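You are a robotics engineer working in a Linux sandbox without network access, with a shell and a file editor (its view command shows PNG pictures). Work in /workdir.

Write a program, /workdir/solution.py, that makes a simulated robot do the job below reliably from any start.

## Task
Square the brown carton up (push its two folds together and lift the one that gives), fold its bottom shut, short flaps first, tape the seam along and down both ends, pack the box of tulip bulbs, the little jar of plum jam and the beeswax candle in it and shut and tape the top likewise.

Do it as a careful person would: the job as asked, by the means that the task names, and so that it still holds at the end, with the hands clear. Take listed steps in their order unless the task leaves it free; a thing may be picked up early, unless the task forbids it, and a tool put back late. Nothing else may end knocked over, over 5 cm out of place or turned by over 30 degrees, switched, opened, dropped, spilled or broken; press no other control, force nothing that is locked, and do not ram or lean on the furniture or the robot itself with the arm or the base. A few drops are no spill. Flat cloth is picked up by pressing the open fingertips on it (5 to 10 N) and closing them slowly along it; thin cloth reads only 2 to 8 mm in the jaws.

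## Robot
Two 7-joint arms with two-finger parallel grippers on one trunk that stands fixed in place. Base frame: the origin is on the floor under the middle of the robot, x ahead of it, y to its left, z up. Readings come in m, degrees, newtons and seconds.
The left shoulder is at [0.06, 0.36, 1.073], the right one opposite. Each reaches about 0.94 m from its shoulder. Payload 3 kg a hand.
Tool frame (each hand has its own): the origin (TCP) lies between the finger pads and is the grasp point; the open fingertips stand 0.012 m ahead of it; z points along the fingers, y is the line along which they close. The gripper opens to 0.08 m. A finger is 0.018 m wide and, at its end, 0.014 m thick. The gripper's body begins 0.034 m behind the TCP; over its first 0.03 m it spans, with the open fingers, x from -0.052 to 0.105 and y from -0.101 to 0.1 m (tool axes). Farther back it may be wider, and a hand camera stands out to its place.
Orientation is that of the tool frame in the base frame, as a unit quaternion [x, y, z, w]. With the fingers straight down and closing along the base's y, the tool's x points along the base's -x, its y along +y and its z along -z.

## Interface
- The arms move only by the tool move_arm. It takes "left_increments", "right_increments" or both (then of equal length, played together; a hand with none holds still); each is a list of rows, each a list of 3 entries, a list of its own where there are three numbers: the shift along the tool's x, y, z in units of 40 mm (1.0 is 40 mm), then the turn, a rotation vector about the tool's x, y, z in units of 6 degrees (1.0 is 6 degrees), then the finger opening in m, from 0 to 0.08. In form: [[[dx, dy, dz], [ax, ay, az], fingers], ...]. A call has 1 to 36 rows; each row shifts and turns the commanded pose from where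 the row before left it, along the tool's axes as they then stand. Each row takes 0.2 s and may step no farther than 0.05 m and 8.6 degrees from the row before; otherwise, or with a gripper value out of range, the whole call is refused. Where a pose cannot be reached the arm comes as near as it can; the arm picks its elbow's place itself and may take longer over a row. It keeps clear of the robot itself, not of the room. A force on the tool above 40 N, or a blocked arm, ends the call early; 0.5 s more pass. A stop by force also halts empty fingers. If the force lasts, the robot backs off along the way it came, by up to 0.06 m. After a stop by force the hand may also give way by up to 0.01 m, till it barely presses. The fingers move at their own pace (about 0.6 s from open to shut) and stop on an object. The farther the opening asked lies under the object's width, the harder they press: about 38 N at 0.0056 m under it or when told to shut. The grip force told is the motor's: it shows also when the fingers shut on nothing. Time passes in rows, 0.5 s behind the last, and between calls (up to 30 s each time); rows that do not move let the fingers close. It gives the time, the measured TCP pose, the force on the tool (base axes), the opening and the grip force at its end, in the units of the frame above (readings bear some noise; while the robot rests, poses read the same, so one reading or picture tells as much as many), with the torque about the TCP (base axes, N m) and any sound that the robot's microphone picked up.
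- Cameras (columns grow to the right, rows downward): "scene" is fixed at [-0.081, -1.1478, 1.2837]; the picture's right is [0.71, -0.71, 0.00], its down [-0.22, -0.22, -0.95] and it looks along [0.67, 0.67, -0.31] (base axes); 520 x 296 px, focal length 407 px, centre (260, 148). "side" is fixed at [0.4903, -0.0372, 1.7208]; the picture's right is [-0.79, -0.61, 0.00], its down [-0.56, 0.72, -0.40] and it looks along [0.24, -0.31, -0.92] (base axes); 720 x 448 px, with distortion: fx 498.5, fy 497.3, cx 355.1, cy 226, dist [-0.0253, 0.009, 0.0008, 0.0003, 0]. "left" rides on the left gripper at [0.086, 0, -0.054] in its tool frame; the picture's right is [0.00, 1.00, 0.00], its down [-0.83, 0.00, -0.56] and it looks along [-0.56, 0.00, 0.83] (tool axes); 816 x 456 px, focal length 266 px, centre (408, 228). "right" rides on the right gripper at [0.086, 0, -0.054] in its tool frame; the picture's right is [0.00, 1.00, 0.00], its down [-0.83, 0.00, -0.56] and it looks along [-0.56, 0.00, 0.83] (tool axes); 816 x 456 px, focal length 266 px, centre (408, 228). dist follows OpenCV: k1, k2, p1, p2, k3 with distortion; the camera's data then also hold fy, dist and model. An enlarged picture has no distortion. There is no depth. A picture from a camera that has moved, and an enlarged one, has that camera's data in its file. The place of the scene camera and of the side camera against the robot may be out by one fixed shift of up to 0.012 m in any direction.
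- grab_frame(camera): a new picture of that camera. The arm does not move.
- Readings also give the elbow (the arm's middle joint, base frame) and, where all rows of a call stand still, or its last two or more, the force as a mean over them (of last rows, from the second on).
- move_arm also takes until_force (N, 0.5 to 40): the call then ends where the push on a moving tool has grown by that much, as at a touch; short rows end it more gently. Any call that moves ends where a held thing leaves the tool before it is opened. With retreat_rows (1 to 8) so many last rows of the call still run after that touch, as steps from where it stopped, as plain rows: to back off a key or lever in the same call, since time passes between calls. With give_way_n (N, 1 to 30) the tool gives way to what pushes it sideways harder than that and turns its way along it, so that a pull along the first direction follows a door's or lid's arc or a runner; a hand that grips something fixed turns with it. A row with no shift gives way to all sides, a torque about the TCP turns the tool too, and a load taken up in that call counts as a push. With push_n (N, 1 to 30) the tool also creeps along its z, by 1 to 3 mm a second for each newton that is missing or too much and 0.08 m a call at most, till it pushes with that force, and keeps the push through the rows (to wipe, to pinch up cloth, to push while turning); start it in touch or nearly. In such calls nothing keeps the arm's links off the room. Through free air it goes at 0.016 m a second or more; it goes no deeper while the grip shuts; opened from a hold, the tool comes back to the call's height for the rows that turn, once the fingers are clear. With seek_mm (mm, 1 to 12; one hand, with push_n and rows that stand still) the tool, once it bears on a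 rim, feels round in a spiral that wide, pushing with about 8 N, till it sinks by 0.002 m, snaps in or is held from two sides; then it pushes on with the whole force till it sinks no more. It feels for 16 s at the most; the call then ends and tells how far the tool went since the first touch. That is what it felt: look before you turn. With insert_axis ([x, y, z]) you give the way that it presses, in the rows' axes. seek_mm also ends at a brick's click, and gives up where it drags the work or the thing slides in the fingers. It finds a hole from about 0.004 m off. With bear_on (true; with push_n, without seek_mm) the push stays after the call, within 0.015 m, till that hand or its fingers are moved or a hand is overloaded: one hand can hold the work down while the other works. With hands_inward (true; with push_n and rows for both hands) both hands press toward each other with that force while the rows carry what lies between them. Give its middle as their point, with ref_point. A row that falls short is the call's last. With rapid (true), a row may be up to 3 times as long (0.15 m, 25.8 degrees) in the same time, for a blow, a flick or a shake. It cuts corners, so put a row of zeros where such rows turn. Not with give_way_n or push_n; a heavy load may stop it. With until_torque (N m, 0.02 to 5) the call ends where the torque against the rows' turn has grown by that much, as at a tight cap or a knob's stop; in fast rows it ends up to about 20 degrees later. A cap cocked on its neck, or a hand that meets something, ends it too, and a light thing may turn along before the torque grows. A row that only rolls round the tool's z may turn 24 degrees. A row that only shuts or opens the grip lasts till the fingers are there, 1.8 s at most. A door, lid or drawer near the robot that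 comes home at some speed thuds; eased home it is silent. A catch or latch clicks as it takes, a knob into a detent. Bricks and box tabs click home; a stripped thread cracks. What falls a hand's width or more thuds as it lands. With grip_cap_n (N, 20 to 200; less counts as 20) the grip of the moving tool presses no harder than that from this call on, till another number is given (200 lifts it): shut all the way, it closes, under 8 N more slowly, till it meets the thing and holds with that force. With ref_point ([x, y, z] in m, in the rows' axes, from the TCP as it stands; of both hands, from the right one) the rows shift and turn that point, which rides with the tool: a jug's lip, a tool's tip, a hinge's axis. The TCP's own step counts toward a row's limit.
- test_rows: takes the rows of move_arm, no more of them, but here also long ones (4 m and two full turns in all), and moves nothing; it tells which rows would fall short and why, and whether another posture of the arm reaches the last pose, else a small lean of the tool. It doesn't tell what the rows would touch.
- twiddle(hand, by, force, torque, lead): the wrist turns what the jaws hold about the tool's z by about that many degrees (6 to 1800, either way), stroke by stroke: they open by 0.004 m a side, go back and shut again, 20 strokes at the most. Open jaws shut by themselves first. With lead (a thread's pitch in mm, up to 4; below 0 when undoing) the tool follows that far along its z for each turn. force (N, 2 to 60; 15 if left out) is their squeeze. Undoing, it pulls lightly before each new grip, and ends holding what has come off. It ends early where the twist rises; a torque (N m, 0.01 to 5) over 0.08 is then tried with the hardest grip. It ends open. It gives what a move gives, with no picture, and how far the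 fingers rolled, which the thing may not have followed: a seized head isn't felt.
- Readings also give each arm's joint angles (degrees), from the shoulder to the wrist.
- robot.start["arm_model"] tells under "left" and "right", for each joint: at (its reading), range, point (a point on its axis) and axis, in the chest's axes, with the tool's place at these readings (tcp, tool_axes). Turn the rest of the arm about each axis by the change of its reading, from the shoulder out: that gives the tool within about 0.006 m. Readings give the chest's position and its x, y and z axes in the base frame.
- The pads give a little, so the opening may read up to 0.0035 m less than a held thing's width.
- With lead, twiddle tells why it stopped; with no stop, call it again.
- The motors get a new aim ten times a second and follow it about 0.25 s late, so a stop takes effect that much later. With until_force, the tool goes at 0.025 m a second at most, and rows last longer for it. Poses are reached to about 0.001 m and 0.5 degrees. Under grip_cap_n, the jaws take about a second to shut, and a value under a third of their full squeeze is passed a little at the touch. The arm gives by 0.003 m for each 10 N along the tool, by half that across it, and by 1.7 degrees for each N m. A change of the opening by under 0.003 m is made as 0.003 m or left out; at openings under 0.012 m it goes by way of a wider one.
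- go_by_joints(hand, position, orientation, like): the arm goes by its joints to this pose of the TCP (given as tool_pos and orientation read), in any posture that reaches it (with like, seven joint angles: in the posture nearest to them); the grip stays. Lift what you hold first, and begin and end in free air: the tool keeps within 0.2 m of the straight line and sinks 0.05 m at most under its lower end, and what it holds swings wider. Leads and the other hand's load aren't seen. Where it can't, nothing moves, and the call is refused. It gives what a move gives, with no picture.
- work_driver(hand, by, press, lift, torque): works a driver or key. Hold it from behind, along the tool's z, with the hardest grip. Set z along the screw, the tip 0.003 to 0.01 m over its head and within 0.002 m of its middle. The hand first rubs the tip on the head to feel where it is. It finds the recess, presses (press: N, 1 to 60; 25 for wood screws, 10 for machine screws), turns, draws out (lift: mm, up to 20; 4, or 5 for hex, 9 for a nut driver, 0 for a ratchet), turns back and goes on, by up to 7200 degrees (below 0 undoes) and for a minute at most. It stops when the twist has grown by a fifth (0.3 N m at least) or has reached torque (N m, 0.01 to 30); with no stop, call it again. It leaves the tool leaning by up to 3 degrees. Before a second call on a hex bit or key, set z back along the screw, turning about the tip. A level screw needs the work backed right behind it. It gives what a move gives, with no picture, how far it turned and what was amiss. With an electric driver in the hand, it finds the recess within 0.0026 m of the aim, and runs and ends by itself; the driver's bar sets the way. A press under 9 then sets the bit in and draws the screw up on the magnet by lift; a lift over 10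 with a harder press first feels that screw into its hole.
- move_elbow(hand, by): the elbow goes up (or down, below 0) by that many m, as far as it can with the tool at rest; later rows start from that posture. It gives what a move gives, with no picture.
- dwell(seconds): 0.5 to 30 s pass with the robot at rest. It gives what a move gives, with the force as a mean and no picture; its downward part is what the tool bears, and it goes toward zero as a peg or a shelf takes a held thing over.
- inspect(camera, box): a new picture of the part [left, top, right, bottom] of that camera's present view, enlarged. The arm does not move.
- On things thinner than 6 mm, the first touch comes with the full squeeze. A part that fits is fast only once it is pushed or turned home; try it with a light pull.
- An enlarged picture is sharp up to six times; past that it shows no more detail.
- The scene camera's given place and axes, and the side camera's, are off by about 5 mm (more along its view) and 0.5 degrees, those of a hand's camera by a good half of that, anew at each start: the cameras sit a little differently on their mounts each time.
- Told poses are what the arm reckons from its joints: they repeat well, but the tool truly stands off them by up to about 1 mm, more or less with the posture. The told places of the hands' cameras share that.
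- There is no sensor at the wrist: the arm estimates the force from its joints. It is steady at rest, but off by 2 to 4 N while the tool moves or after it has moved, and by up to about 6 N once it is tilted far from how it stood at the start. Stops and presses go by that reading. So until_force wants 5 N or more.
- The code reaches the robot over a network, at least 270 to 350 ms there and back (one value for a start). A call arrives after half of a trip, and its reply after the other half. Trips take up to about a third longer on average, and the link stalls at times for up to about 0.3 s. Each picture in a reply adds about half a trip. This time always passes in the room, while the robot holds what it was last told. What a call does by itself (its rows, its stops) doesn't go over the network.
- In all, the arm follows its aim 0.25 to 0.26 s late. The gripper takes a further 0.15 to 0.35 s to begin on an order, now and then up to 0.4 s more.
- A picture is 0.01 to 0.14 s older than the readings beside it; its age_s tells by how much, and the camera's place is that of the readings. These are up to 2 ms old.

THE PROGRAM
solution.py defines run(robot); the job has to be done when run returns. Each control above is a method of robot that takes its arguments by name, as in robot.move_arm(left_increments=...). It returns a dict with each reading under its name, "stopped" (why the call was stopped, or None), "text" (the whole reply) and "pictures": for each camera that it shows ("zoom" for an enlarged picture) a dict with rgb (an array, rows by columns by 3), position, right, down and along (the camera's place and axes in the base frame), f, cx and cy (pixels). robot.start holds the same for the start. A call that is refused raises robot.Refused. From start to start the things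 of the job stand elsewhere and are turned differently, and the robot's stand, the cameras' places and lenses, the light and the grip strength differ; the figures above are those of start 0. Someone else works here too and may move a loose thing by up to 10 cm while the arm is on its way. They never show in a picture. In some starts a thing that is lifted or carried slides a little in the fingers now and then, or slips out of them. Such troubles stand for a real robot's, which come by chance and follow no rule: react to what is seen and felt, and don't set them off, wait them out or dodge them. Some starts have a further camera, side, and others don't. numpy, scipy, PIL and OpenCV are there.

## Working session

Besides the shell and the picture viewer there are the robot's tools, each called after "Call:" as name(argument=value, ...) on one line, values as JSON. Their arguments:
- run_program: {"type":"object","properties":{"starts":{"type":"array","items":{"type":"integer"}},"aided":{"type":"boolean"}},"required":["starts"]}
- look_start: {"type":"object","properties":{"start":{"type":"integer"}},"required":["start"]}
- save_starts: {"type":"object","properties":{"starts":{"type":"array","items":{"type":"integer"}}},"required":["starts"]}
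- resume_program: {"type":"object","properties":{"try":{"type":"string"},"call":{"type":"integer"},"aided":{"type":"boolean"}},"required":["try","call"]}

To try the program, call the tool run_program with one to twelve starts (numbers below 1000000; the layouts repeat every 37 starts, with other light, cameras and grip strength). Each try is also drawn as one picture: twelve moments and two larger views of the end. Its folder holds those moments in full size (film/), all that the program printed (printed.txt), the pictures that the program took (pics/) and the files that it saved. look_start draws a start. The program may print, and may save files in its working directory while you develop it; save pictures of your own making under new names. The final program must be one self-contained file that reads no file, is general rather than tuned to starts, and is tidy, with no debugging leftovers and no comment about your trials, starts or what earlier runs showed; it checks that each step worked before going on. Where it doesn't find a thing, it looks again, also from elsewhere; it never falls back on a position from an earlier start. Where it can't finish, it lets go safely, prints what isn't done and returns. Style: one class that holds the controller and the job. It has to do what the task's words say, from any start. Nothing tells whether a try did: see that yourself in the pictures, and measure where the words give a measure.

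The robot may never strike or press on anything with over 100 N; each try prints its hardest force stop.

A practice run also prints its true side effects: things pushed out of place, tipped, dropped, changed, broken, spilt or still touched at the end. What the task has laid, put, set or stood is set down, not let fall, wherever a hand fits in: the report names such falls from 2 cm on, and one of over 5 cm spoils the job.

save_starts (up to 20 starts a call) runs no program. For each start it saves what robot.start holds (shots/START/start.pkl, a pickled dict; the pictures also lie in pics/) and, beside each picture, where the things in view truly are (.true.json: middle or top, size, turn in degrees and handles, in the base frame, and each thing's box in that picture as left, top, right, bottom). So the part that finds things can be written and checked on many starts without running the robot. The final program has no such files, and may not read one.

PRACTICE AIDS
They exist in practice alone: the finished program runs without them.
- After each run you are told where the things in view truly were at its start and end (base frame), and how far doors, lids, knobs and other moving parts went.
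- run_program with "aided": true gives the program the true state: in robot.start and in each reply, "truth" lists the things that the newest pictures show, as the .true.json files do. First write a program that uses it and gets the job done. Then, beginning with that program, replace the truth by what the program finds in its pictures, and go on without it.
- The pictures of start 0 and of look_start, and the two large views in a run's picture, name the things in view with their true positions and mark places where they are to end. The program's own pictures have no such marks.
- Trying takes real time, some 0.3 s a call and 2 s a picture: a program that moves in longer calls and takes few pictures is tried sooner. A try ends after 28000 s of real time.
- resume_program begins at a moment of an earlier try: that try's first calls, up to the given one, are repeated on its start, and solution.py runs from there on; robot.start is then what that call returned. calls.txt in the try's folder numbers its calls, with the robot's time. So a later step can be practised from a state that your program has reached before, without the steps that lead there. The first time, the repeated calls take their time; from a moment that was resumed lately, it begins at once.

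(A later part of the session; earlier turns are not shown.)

Call:
resume_program(try="080_start8", call=360, aided=true)

```text
start 8: the program ran to its end; ended at 1322 s after 162 calls; force stops 0; side effects: none; picture: runs/084_start8/film.png
truly, at the start (base frame, m): brown carton middle [0.735, -0.203, 0.772], turned -94.0 degrees; box of tulip bulbs middle [0.595, 0.016, 0.791], turned -40.0 degrees; brown carton inside top [0.693, -0.2, 0.843], turned -94.0 degrees; little jar of plum jam middle [0.69, -0.545, 0.804], turned -90.0 degrees; beeswax candle middle [0.73, -0.05, 0.797], turned -90.0 degrees; brown carton back bottom flap middle [0.642, -0.337, 0.781], turned to 0.0 degrees (shut 90.0, open 0.0); brown carton right bottom flap middle [0.644, -0.367, 0.774], turned to -0.0 degrees (shut 90.0, open 0.0); brown carton front bottom flap middle [0.651, -0.197, 0.772], turned to 0.0 degrees (shut 90.0, open 0.0); brown carton back wall middle [0.726, -0.342, 0.781], turned to 178.0 degrees (shut 90.0, open 0.0); brown carton left bottom flap middle [0.657, -0.167, 0.778], turned to 0.0 degrees (shut 90.0, open 0.0); arm rest board middle [0.635, -0.475, 0.66], turned 180.0 degrees; brown carton left wall middle [0.737, -0.173, 0.778], turned to 2.0 degrees (shut 90.0, open 0.0); brown carton back top flap middle [0.809, -0.348, 0.781], turned to 0.0 degrees (shut 90.0, open 0.0)
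truly, at the end (base frame, m): brown carton middle [0.604, -0.195, 0.82], turned 162.0 degrees; teal tape gun middle [0.925, -0.212, 0.841], turned 164.0 degrees; brown carton left top flap middle [0.686, -0.147, 0.865], turned to 88.5 degrees (shut 90.0, open 0.0); brown carton left wall middle [0.72, -0.156, 0.82], turned to 87.3 degrees (shut 90.0, open 0.0); carton leaflet middle [1.108, -0.302, 0.903], turned -93.0 degrees; brown carton front top flap middle [0.612, -0.171, 0.894], turned to 44.3 degrees (shut 90.0, open 0.0); brown carton back top flap middle [0.634, -0.08, 0.894], turned to 43.6 degrees (shut 90.0, open 0.0); brown carton back wall middle [0.642, -0.056, 0.82], turned to 92.7 degrees (shut 90.0, open 0.0); checked napkin middle [0.969, 0.066, 0.807], its own corners [[1.05, -0.029, 0.783], [0.895, 0.105, 0.775], [1.008, 0.147, 0.775], [1.03, 0.123, 0.775]], 23% lying open; brown carton right top flap middle [0.56, -0.104, 0.865], turned to 88.5 degrees (shut 90.0, open 0.0); brown carton back bottom flap middle [0.631, -0.09, 0.772], turned to 90.0 degrees (shut 90.0, open 0.0); linen tray middle [0.99, 0.065, 0.781], turned -90.0 degrees; brown carton right wall middle [0.526, -0.095, 0.82], turned to 87.3 degrees (shut 90.0, open 0.0)
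truly, parts that move: brown carton back bottom flap turns from 90 (shut) to 0 (open) degrees: 0 at the start, 0 to 90 on the way, 90 at the end; brown carton right bottom flap turns from 90 (shut) to 0 (open) degrees: -0 at the start, -0 to -0 on the way, -0 at the end; brown carton front bottom flap turns from 90 (shut) to 0 (open) degrees: 0 at the start, 0 to 90 on the way, 90 at the end; brown carton back wall turns from 90 (shut) to 0 (open) degrees: 178 at the start, 92.7 to 178 on the way, 92.7 at the end; brown carton left bottom flap turns from 90 (shut) to 0 (open) degrees: 0 at the start, 0 to 89.7 on the way, 89.7 at the end; brown carton left wall turns from 90 (shut) to 0 (open) degrees: 2 at the start, 2 to 87.3 on the way, 87.3 at the end; brown carton back top flap turns from 90 (shut) to 0 (open) degrees: 0 at the start, 0 to 90 on the way, 43.6 at the end; brown carton right top flap turns from 90 (shut) to 0 (open) degrees: 89.7 at the start, 88.5 to 89.7 on the way, 88.5 at the end
Trying to recover: the tape gun is not where it was seen
Trying to recover: the tape gun is not where it was seen
Trying to recover: the tape gun is not where it was seen
Trying to recover: the tape gun is not where it was seen
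Trying to recover: the tape gun is not where it was seen
Trying to recover: the tape gun is not where it was seen
```

```bash
cd /workdir && ./lc - . 50
```

```text
runs/084_start8 09:12
=== stage 15 recover call 325 real 0
FAILED (see printed) [31.3, 33.8, 13.1, 103.2, -22.4, 34.4, 42.8] [-18.3, 56.0, 33.0, 59.8, 52.0, 66.0, 101.8]
JUMP teal tape gun [0.732, -0.674, 0.799] -1.0 [0.864, -0.195, 1.028] 163.0 90
JUMP teal tape gun [0.864, -0.195, 1.028] 163.0 [0.925, -0.212, 0.841] 164.0 90
#327 t889 let_go>let_go |L p(560 -106 902) F(2 -1 -0) g80.0 |R p(858 -218 1068) F(1 -1 0) g79.7 TXT heard: rip, snap, thud
#328 t891 let_go>rise |L p(560 -106 1065) F(-0 -0 1) g80.0
#329 t892 survey>travel |L p(560 -37 1065) F(3 -0 -1) g80.0 |R p(857 -288 1068) F(2 -2 1) g79.7
#330 t898 travel>swing |L p(551 -29 1095) F(1 1 -1) g80.0 |R p(550 -519 1102) F(-0 1 1) g79.7
SEE tape gun NONE BAD
#333 t907 travel>swing |L p(621 100 1101) F(0 0 -2) g80.0 |R p(620 -640 1100) F(-1 0 0) g79.7
SEE tape gun (927 -216) 163.7 tip270 e0.38 t0.67 ERR(1.8 -3.8) -0.3 tilt90
#336 t916 travel>swing |L p(449 300 1099) F(0 0 -1) g80.0
#337 t920 travel>swing |R p(886 -203 1022) F(-0 1 2) g79.7
SEE tape gun (961 -265) 345.2 tip270 e0.25 t0.18 ERR(36.1 -53.2) -178.8 tilt90 BAD
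#339 t924 survey>rise |R p(886 -205 1021) F(-0 0 1) g79.7 TXT right hand out of reach, row 1 (row 1: the arm is stretched; short by 0.025 m and 0.0 degrees)
#340 t928 travel>swing |L p(549 -30 1101) F(2 -1 -0) g80.0 |R p(550 -520 1100) F(1 2 1) g79.7
SEE tape gun NONE BAD
#343 t937 travel>swing |L p(621 99 1101) F(1 0 -1) g80.0 |R p(620 -640 1100) F(0 1 2) g79.7
SEE tape gun (926 -213) 167.5 tip270 e0.39 t0.69 ERR(0.6 -1.0) 3.5 tilt90
#346 t947 travel>swing |L p(450 300 1100) F(0 1 1) g80.0
#347 t951 travel>swing |R p(885 -204 1020) F(1 -0 0) g79.7
SEE tape gun NONE BAD
FAILED (see printed) [3.2, -28.1, 4.9, 142.3, 2.5, 66.1, 6.3] [11.6, 60.7, 1.3, 34.8, -7.7, 71.3, 26.0]
#350 t956 let_go>let_go |L p(450 300 1125) F(-0 1 -2) g80.0 |R p(879 -203 1043) F(0 1 1) g79.7
#351 t957 let_go>rise |R p(878 -203 1063) F(0 1 0) g79.7 TXT right hand out of reach, row 1 (row 1: the arm is stretched; short by 0.007 m and 0.0 degrees)
#352 t961 travel>swing |L p(666 -2 1039) F(1 0 -2) g80.0 |R p(590 -250 1039) F(0 1 1) g79.7
SEE carton True best0 q0.52 L3955 (623 -126) -17.1 w92 [91 45 85 46] ERR(0.1 -0.5) 0.3 w0.1 [2 2 -4 2]
#355 t964 survey>rise |L p(666 -2 1070) F(1 -0 -2) g80.0 |R p(590 -250 1070) F(1 1 1) g79.7
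#356 t968 travel>swing |L p(550 -29 1100) F(2 -0 -1) g80.0 |R p(550 -521 1099) F(0 -0 1) g79.7
SEE tape gun NONE BAD
#359 t977 travel>swing |L p(620 99 1099) F(1 -1 -2) g80.0 |R p(620 -640 1100) F(-0 2 1) g79.7
SEE tape gun (925 -214) 166.6 tip270 e0.38 t0.69 ERR(0.0 -1.8) 2.6 tilt90
#362 t986 travel>swing |L p(450 300 1100) F(0 2 1) g80.0
FAILED (see printed) [15.7, -28.3, -6.2, 142.5, -3.2, 65.9, 11.7] [-18.0, 20.3, -8.3, 85.2, -2.4, 85.6, -25.9]
#364 t988 let_go>let_go |L p(450 300 1125) F(2 -1 -2) g80.0 |R p(626 -640 1124) F(1 2 1) g79.7
#365 t992 travel>swing |L p(549 -30 1100) F(1 0 -1) g80.0 |R p(550 -520 1099) F(0 -0 0) g79.7
SEE tape gun NONE BAD
#368 t1000 travel>swing |L p(620 100 1100) F(2 1 -2) g80.0 |R p(619 -640 1099) F(0 2 0) g79.7
SEE tape gun (925 -217) 164.6 tip270 e0.39 t0.67 ERR(0.1 -4.6) 0.6 tilt90
#371 t1010 travel>swing |L p(450 300 1101) F(-0 -0 -0) g80.0
#372 t1014 travel>swing |R p(886 -207 1021) F(2 -0 0) g79.7
SEE tape gun (960 -266) 345.1 tip270 e0.27 t0.17 ERR(34.9 -53.6) -178.9 tilt90 BAD
#374 t1018 survey>rise |R p(884 -207 1034) F(0 -0 0) g79.7 TXT right hand out of reach, row 1 (row 1: the arm is stretched; short by 0.013 m and 0.0 degrees)
#375 t1022 travel>swing |L p(550 -30 1101) F(3 2 -2) g80.0 |R p(550 -521 1098) F(1 2 0) g79.7
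SEE tape gun NONE BAD
#378 t1032 travel>swing |L p(620 100 1099) F(0 -1 -1) g80.0 |R p(620 -640 1100) F(-1 -0 1) g79.7
SEE tape gun (927 -215) 163.2 tip270 e0.37 t0.74 ERR(1.9 -3.5) -0.8 tilt90
#381 t1042 travel>swing |L p(450 299 1100) F(1 0 -1) g80.0
#382 t1046 travel>swing |R p(883 -271 1033) F(-1 0 1) g79.7 TXT right hand out of reach, row 11 (row 11: the arm is stretched; short by 0.023 m and 1.0 degrees)
#383 t1048 swing>by_joints GOBY [14. 65. -6. 27. -2. 75. 29.] [15.0, 63.9, -9.0, 29.3, 0.8, 74.0, 28.6]
```

```bash
cd /workdir && ls && ls src && wc -l src/* && cat build.py && cat src/y_probe.py
```

```text
build.py
e1.py
fl
k1.py
k2.py
k3.py
kin.py
lc
lg
lib0.py
mont.py
packopt.py
pics
po2.py
po3.py
po4.py
runs
shots
sm
solution.py
src
src_before_wiring
start0
tmp
truth.py
vis
viz.py
a_head.py
a_sight.py
a_start.py
b_motion.py
c_vision.py
d_job.py
y_probe.py
z_dev.py
  156 src/a_head.py
  237 src/a_sight.py
   22 src/a_start.py
  196 src/b_motion.py
  173 src/c_vision.py
  728 src/d_job.py
   10 src/y_probe.py
  113 src/z_dev.py
 1635 total
import sys,glob,argparse
p=argparse.ArgumentParser(); p.add_argument('--resume'); p.add_argument('--stage',type=int); p.add_argument('--last',type=int,default=99); p.add_argument('--see',action='store_true'); p.add_argument('--final',action='store_true')
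a=p.parse_args()
src=''.join(open(f).read() for f in sorted(glob.glob('src/[a-y]_*.py')) if not (a.final and 'y_' in f))
if not a.final:
    saved=''
    if a.resume:
        d=glob.glob('runs/%s*'%a.resume)[0]; n,saved=open('%s/stage%d.txt'%(d,a.stage)).read().split(); print('resume',d.split('/')[1],'call',n)
    src+='\nSAVED=%r\nLAST=%d\n'%(saved,a.last)+open('src/z_dev.py').read()
else:
    src=''.join(l for l in src.splitlines(True) if 'self.fits = ' not in l).replace('(*values, roll), edges, tint))','(*values, roll)))')+'\n\ndef run(robot):\n    CartonPacker(robot).work()\n'
open('solution.py','w').write(src); compile(src,'solution.py','exec')

    def steps(self):
        def recover():
            self.take_stock(HANDS)
            self.let_go()
            self.survey()
            self.pick(GUN)
            self.rise(0.25, ["right"])
            self.stand_down(GUN, *self.homes[GUN])
        return [("recover", recover)] * 16
```

```bash
cd /workdir && cat src/a_head.py src/a_start.py src/b_motion.py
```

```text
"""Makes up a flat carton, packs it and tapes it shut, with two arms and their hand cameras.

A pose is (position, rotation matrix, finger opening) of a tool in the base frame.
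The carton's axes are `a` along its long walls and `n` across them.
"""
import copy
import itertools
import re
from functools import partial
from types import SimpleNamespace

import cv2
import numpy as np
from scipy.optimize import least_squares
from scipy.spatial.transform import Rotation, Slerp

HANDS = ("left", "right")
UP = np.array([0.0, 0.0, 1.0])
TABLE = 0.77
TABLE_TOP = np.array([(x, y, TABLE) for x in np.arange(0.53, 0.96, 0.01) for y in np.arange(-0.84, 0.2, 0.01)])
OPEN = 0.08
TIP = 0.012                         # the fingertips stand this far ahead of the TCP
# The outline of an open finger's black pad, as the hand's camera sees it; tool frame.
PAD = np.array([(7.6, 39, 10.8), (7.6, 49.7, 10.8), (7.6, 49.7, -5.5), (7.6, 47.1, -5.5),
                (-7.6, 47.1, -5.5), (-7.6, 39, -5.5), (-7.6, 39, 0.5)]) / 1000

# The carton: wall middles from its centre, flap length, card thickness, hinge heights.
HALF_A, HALF_N, FLAP, CARD = 0.1018, 0.0717, 0.071, 0.003
LONG_WALL, SHORT_WALL, WALL_HEIGHT, SLOT = 0.2, 0.14, 0.096, 0.0034
RIM_BOTTOM_UP, RIM_UPRIGHT, SHORT_DROP = 0.167, 0.098, 0.004
FLOOR = 0.0075
FLAPS = (0, 90, 180, 270)           # the flaps are named by their outward directions from a

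# Places where both arms reach well.
FLAT_PLACE, FLAT_YAW = np.array([0.675, -0.19, TABLE]), -90.0
WORK_PLACE, STAND_YAW, TAPE_YAW = np.array([0.633, -0.135, TABLE]), -80.0, -18.0
WORK_EDGE = -0.47                   # loose things wait to the right of this line

CARTON, TULIPS, JAR, CANDLE, GUN = "carton", "box of tulip bulbs", "jar of plum jam", "beeswax candle", "tape gun"
# Half length, half width, corner radius and height of each loose thing.
SHAPES = {TULIPS: (0.045, 0.026, 0.0, 0.042), JAR: (0.027, 0.027, 0.027, 0.068),
          CANDLE: (0.024, 0.024, 0.024, 0.054), GUN: (0.154, 0.063, 0.02, 0.058)}
# Their parts as seen: x, y, lowest and highest z, then the radius, or the half length and the half width.
PARTS = {TULIPS: [(0, 0, 0, 0.0416, 0.044, 0.0253)], CANDLE: [(0, 0, 0, 0.052, 0.0237)],
         JAR: [(0, 0, 0, 0.05, 0.0265), (0, 0, 0.055, 0.0665, 0.025)],
         GUN: [(-0.088, -0.0175, 0.017, 0.0425, 0.065, 0.0107), (0.036, 0.01, 0.053, 0.054, 0.0368),
               (0.036, 0.01, 0.005, 0.054, 0.0536), (0.1395, -0.049, 0.005, 0.055, 0.012)]}
# Colours against the table's, as logarithms of red over green, green over blue and brightness, each with its spread.
TINTS = {TULIPS: [((-0.75, 0.12, -0.6), (0.25, 0.2, 0.8))], GUN: [((-0.9, -0.4, -0.6), (0.3, 0.17, 0.8))],
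         CANDLE: [((0.02, 0.54, -0.3), (0.15, 0.17, 0.6))],
         JAR: [((0.18, -0.25, -1.0), (0.2, 0.2, 0.4)), ((0.05, 0.4, -0.5), (0.1, 0.17, 0.35))]}
CARD_TINT = [((0.0, -0.11, -0.3), (0.07, 0.09, 0.12))]
# The hand is longer than the carton, so it goes in diagonally and tilted. For each good: its
# place along a and n, the hand's heading from a, its roll and pitch, and how deep it grips.
PACKING = {TULIPS: (0.049, 0.005, -61, 17, 22, 0.016), JAR: (-0.056, 0.031, 66, 17, 15, 0.020),
           CANDLE: (-0.044, -0.030, -67, -17, 14, 0.016)}

# How the gun can lie: for each roll about its length, the rise of its nose and the height of its middle.
GUN_RESTS = {0: (0, 0.029), 90: (6.4, 0.0455), 180: (0, 0.025), 270: (21.5, 0.0497)}
HANDLE = 0.024                                  # the width of the gun's handle
GUN_GRIP = np.array([-0.030, -0.017, 0.03])     # on the handle next to the roll, from the middle of the gun's foot
GUN_END = np.array([-0.138, -0.0175, 0.03])     # on the handle's end
GUN_LENGTH = 0.29                               # from there to the nose
ROLLER = np.array([-0.171, -0.033, 0.0])        # the roller's axle from that grip; x runs to the handle's end
ROLLER_RADIUS, TAPE = 0.012, 0.048              # the tape's width
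TAIL = 0.052                                    # the tape goes this far down the ends
CUTTING_LEAN = 38                               # at this lean the blade meets the tape on the near end
GUN_PITCH = 17.5                                # pitched so, the hand's camera braces the handle against the gun's weight


def unit(v):
    return np.asarray(v, float) / np.linalg.norm(v)


def turn(axis, degrees):
    return Rotation.from_rotvec(unit(axis) * np.radians(degrees)).as_matrix()


def heading(yaw):
    return np.array([np.cos(np.radians(yaw)), np.sin(np.radians(yaw)), 0.0])


def axes(yaw):
    return heading(yaw), heading(yaw + 90)


def wrap(degrees, period=360):
    return (degrees + period / 2) % period - period / 2


def frame(z, x):
    """The rotation whose z axis is z and whose x axis lies nearest to x."""
    z = unit(z)
    x = unit(x - z * (x @ z))
    return np.column_stack([x, np.cross(z, x), z])


def leaning(toward, lean, camera):
    """Fingers down, the wrist leaning `toward` a side by `lean` degrees, the camera on side `camera`."""
    return frame(-UP * np.cos(np.radians(lean)) - toward * np.sin(np.radians(lean)), camera)


def by_tip(tip, rotation, gap):
    return tip - rotation[:, 2] * TIP, rotation, gap


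def shifted(pose, by):
    return (pose[0] + by, *pose[1:])


def by_hand(left, right):
    """The list of poses of each hand that is given one pose or several."""
    return {hand: [way] if isinstance(way[0], np.ndarray) else list(way)
            for hand, way in zip(HANDS, (left, right)) if way is not None}


def together(*pairs):
    """From pairs of poses (left, right), the way of each hand; None for a hand without poses."""
    return [None if way[0] is None else way for way in zip(*pairs)]


def apart(left, right):
    """The two poses drawn apart till both hands have room to turn, or None where they have it."""
    lack = 0.25 - (left[0][1] - right[0][1])
    return (shifted(left, heading(90) * lack / 2), shifted(right, heading(-90) * lack / 2)) if lack > 0.03 else None


def spaced(first, last, step=10):
    return np.linspace(first, last, int(np.ceil(abs(last - first) / step)) + 1)


def angle_between(first, second):
    return np.degrees(Rotation.from_matrix(first.T @ second).magnitude())


def shape_of(name, roll):
    """The shape of a thing that lies rolled by so many degrees about its length."""
    half_a, half_n, _, height = SHAPES[name]
    return (half_a, height / 2, 0.0, 2 * half_n) if roll % 180 else SHAPES[name]


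def block_distance(points, middle, yaw, shape):
    """How far the points lie outside an upright block with rounded corners."""
    half_a, half_n, radius, height = shape
    local = np.abs((points - middle) @ np.column_stack(axes(yaw))) - [half_a - radius, half_n - radius]
    sideways = np.linalg.norm(np.maximum(local, 0), axis=-1) + np.minimum(local.max(-1), 0) - radius
    return np.maximum(sideways, points[..., 2] - TABLE - height)


def hand_underside(gap):
    """Points of the hand that could meet something below it, in the tool frame."""
    fingers = [(x, s * (gap / 2 + y), z) for x in (-0.009, 0.009) for s in (-1, 1)
               for y, z in ((0, TIP), (0.014, TIP), (0.025, -0.021))]
    body = [(x, y, -0.034) for x in (-0.02, 0.02) for y in np.linspace(-0.102, 0.102, 9)]
    fittings = [(x, y, -0.043) for x in (-0.052, 0.075, 0.103) for y in (-0.02, 0.02)]
    return np.array(fingers + body + fittings)


class CartonPacker:
    """The controller and the job. A step that fails raises RuntimeError."""

    def __init__(self, robot):
        self.robot = robot
        self.state = robot.start
        self.arms = {hand: self.arm_model(hand) for hand in HANDS}
        self.aim = {hand: (*self.pose(hand), OPEN) for hand in HANDS}
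        self.held = None                # what the right hand holds
        self.grasp = None, 0, 0.0       # what it took last, at what pitch and depth
        self.homes = {}                 # where each thing was first taken from
        self.things = {}                # name: (middle of its foot, yaw)
        self.rolls = dict.fromkeys(SHAPES, 0)   # how far a fall has rolled it over
        self.packed = set()
        self.middle = self.yaw = None   # the carton's foot
        self.wall = 2.0                 # the angle between its walls
        self.rim = None                 # height of the upper long flaps' hinges
        self.flaps = {}                 # the upper flaps' angles by outward direction; inward is positive
        self.views = []                 # the newest views of the carton
        self.mount = {hand: (self.state["pictures"][hand]["position"] - self.pose(hand)[0]) @ self.pose(hand)[1] for hand in HANDS}

    # ---------------------------------------------------------------- arms

    def arm_model(self, hand):
        model, chest = self.state["arm_model"][hand], np.array(self.state["chest position"])
        ends = np.radians(model["range"]).T
        ends[0, 3] = np.radians(22)     # the robot does not stretch its elbow any further
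        return {"at": np.radians(model["at"]), "range": ends,
                "point": np.array(model["point"]) + chest, "axis": np.array([unit(x) for x in model["axis"]]),
                "tcp": np.array(model["tcp"]) + chest,
                "tool": Rotation.from_matrix(np.array(model["tool_axes"]).T).as_matrix()}

    def pose(self, hand):
        return (np.array(self.state[hand + "_tool_pos"], float),
                Rotation.from_quat(self.state[hand + "_orientation"]).as_matrix())

    def force(self, hand):
        return np.array(self.state[hand + "_wrist_force"], float)

    def gap(self, hand):
        return self.state[hand + "_finger_gap"]

    def joints(self, hand):
        return np.radians(self.state[hand + "_joint angles"])

    def forward(self, hand, joints):
        """The tool's position and rotation at these joint angles, and the Jacobian."""
        arm = self.arms[hand]
        turns = Rotation.from_rotvec(arm["axis"] * (joints - arm["at"])[:, None]).as_matrix()
        rotation, shift = np.eye(3), np.zeros(3)
        points, directions = np.zeros((7, 3)), np.zeros((7, 3))
        for i in range(7):
            points[i], directions[i] = rotation @ arm["point"][i] + shift, rotation @ arm["axis"][i]
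            shift = shift + rotation @ (arm["point"][i] - turns[i] @ arm["point"][i])
            rotation = rotation @ turns[i]
        tcp = rotation @ arm["tcp"] + shift
        return tcp, rotation @ arm["tool"], np.vstack([np.cross(directions, tcp - points).T, 0.3 * directions.T])

    def solve(self, hand, pose, joints, rounds=40):
        """Joint angles for the pose, away from the joints' ends, and how strained they are."""
        low, high = self.arms[hand]["range"]
        for left in range(rounds, 0, -1):
            position, rotation, jacobian = self.forward(hand, joints)
            error = np.r_[pose[0] - position, 0.3 * Rotation.from_matrix(pose[1] @ rotation.T).as_rotvec()]
            inverse = jacobian.T @ np.linalg.inv(jacobian @ jacobian.T + 2e-4 * np.eye(6))
            change = inverse @ error
            if left > 8:
                pull = -0.6 * ((2 * joints - low - high) / (high - low)) ** 5
                pull[2] -= 0.08 * joints[2]
                change += pull - inverse @ (jacobian @ pull)
            joints = np.clip(joints + change * min(1, 0.3 / (np.abs(change).max() + 1e-9)), low, high)
        strain = np.sum(((2 * joints - low - high) / (high - low)) ** 6) + 0.1 * abs(joints[2]) + 0.3 * (joints[5] < 0)
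        return joints, strain + 1000 * np.linalg.norm(error)

    def posture(self, hand, pose, then=(), forearm=(0, 80, -80)):
        """The least strained posture for the pose, from which the poses `then` can be followed."""
        reach = pose[0] - self.arms[hand]["point"][0]
        swing = np.degrees(np.arctan2(reach[1], reach[0])) * self.arms[hand]["axis"][0, 2]
        options = []
        for twist, roll in itertools.product(forearm, (-45, 60, -150)):
            first, strain = self.solve(hand, pose, np.radians([swing, 30, 0, 100, twist, 60, roll]))
            joints = first
            for later in then if strain < 3 else ():
                joints, later_strain = self.solve(hand, later, joints, 20)
                strain = max(strain, later_strain)
            options.append((strain, first))
        return min(options, key=lambda option: option[0])

    @staticmethod
    def rows_between(start, end, step, spin):
        return max(np.linalg.norm(end[0] - start[0]) / step, angle_between(start[1], end[1]) / spin)

    def move(self, left=None, right=None, step=0.04, spin=8.0, settle=0, slack=0.004, **options):
        """Straight moves through a pose or a list of poses for each hand, the hands in step.

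        A row goes `step` m and `spin` degrees at most, and a stretched arm may fall short by `slack`.
        Returns whether it ended at an asked-for touch.
        """
        given = by_hand(left, right)
        length = max(map(len, given.values()))
        ways = {hand: [self.aim[hand]] + way + way[-1:] * (length - len(way)) for hand, way in given.items()}
        path = {hand: [] for hand in ways}
        for i in range(length):
            count = max(1, int(np.ceil(max(self.rows_between(*way[i:i + 2], step, spin) for way in ways.values()) - 1e-6)))
            for hand, way in ways.items():
                (start, rotation, _), (end, final, gap) = way[i:i + 2]
                twist = Rotation.from_matrix(rotation.T @ final).as_rotvec()
                path[hand] += [(start + (end - start) * part, rotation @ Rotation.from_rotvec(twist * part).as_matrix(), gap)
                               for part in np.arange(1, count + 1) / count]
        return self.play({hand: poses + poses[-1:] * settle for hand, poses in path.items()}, slack, options)

    def rows(self, hand, poses):
        return [[(before[1].T @ (after[0] - before[0]) / 0.04).tolist(),
                 (np.degrees(Rotation.from_matrix(before[1].T @ after[1]).as_rotvec()) / 6).tolist(), float(after[2])]
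                for before, after in zip([self.aim[hand]] + poses, poses)]

    def in_reach(self, hand, poses):
        return "fall short" not in self.robot.test_rows(**{hand + "_increments": self.rows(hand, poses)})["text"]

    def play(self, path, slack, options):
        total = len(next(iter(path.values())))
        for first in range(0, total, 36):
            rows = {hand + "_increments": self.rows(hand, poses[first:first + 36]) for hand, poses in path.items()}
            self.state = self.robot.move_arm(**rows, **options)
            text, stop = self.state["text"], self.state["stopped"]
            self.aim.update({hand: poses[first:first + 36][-1] for hand, poses in path.items()})
            if stop:
                self.take_stock(HANDS)
                if "as was asked" in stop:
                    return True
                if "left the tool" in stop and self.held is None:
                    done = first + int(re.search(r"row (\d+)", stop).group(1)) - 1
                    return self.move(**{hand: poses[min(done, total - 1):] for hand, poses in path.items()}, **options)
                raise RuntimeError(stop)
            if "out of reach" in text:
                short = max(np.linalg.norm(self.pose(hand)[0] - self.aim[hand][0]) for hand in path)
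                self.take_stock([hand for hand in path if hand + " hand out of reach" in text])
                if short > slack:
                    raise RuntimeError("a pose was out of reach")
        return False

    def take_stock(self, hands):
        """Counts further moves from where the hands really are."""
        self.aim.update({hand: (*self.pose(hand), self.aim[hand][2]) for hand in hands})

    def hover(self, left=None, right=None, step=0.03, **options):
        """A move that ends at rest in free air, where the aim is set right; a load bends the wrist, though."""
        self.move(left, right, step, settle=1, **options)
        for hand in by_hand(left, right):
            position, rotation = self.pose(hand)
            self.aim[hand] = position, self.aim[hand][1] if hand == "right" and self.held else rotation, self.aim[hand][2]

    def travel(self, left=None, right=None, pace=1.0):
        """A move through free air; two hands keep far enough apart to turn.

        Of a list of poses it goes to the first, in a posture that suits the others as well.
        """
        ways = by_hand(left, right)
        start = len(ways) == 2 and apart(self.aim["left"], self.aim["right"])
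        end = len(ways) == 2 and apart(ways["left"][0], ways["right"][0])
        if start:
            self.move(*start, slack=0.05)
        if end:
            self.swing({hand: [pose] + ways[hand] for hand, pose in zip(HANDS, end)}, pace)
            self.hover(ways["left"][0], ways["right"][0], slack=0.03)
        else:
            self.swing(ways, pace)

    def swing(self, ways, pace):
        """Goes along the joints, so that the wrists wind the right way round."""
        parts, curves, postures, count = np.linspace(0, 1, 25), {}, {}, 2
        for hand, (goal, *then) in ways.items():
            start, end = self.joints(hand), self.posture(hand, goal, then)[1]
            positions, rotations, _ = map(np.array, zip(*[self.forward(hand, start + (end - start) * part) for part in parts]))
            for pose, index, share in ((self.aim[hand], 0, 1 - parts), (goal, -1, parts)):
                positions += np.outer(share, pose[0] - positions[index])
                twist = Rotation.from_matrix(pose[1] @ rotations[index].T).as_rotvec()
                rotations = Rotation.from_rotvec(np.outer(share, twist)).as_matrix() @ rotations
            positions[:, 2] = np.maximum(positions[:, 2], np.linspace(positions[0, 2], positions[-1, 2], 25))
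            poses = list(zip(positions, rotations))
            rows = max(self.rows_between(*pair, 0.05 * pace, 8.5 * pace) for pair in zip(poses, poses[1:]))
            count = max(count, int(np.ceil(25 * rows)))
            curves[hand], postures[hand] = (positions, Slerp(parts, Rotation.from_matrix(rotations)), goal[2]), end
        times = np.linspace(0, 1, count + 1)[1:]
        try:
            self.hover(step=0.05, spin=8.59, slack=0.03, **{
                hand: [(np.array([np.interp(t, parts, column) for column in positions.T]), slerp(t).as_matrix(), gap) for t in times]
                for hand, (positions, slerp, gap) in curves.items()})
        except RuntimeError:
            if self.state["stopped"]:
                raise
            for hand, way in ways.items():
                self.by_joints(hand, way[0], postures[hand])

    def by_joints(self, hand, pose, joints):
        """The robot's own way to a pose and a posture."""
        self.state = self.robot.go_by_joints(hand=hand, position=pose[0].tolist(), like=np.degrees(joints).tolist(),
                                             orientation=Rotation.from_matrix(pose[1]).as_quat().tolist())
        self.take_stock([hand])
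        if self.state["stopped"]:
            raise RuntimeError(self.state["stopped"])

    def grip(self, hand, gap, **options):
        self.move(**{hand: (*self.aim[hand][:2], gap)}, **options)

    def rise(self, height, hands=HANDS):
        """Lifts the hands straight up till their TCPs are this high over the table, or the arms are stretched."""
        lifts = {hand: TABLE + height - self.aim[hand][0][2] for hand in hands}
        ways = {hand: shifted(self.aim[hand], UP * lift) for hand, lift in lifts.items() if lift > 0.005}
        if ways:
            self.move(**ways, slack=1.0)

    @staticmethod
    def rest_pose(hand):
        position = {"left": [0.45, 0.30, TABLE + 0.33], "right": [0.53, -0.48, TABLE + 0.33]}[hand]
        return np.array(position), frame(-UP, heading(180)), OPEN
```

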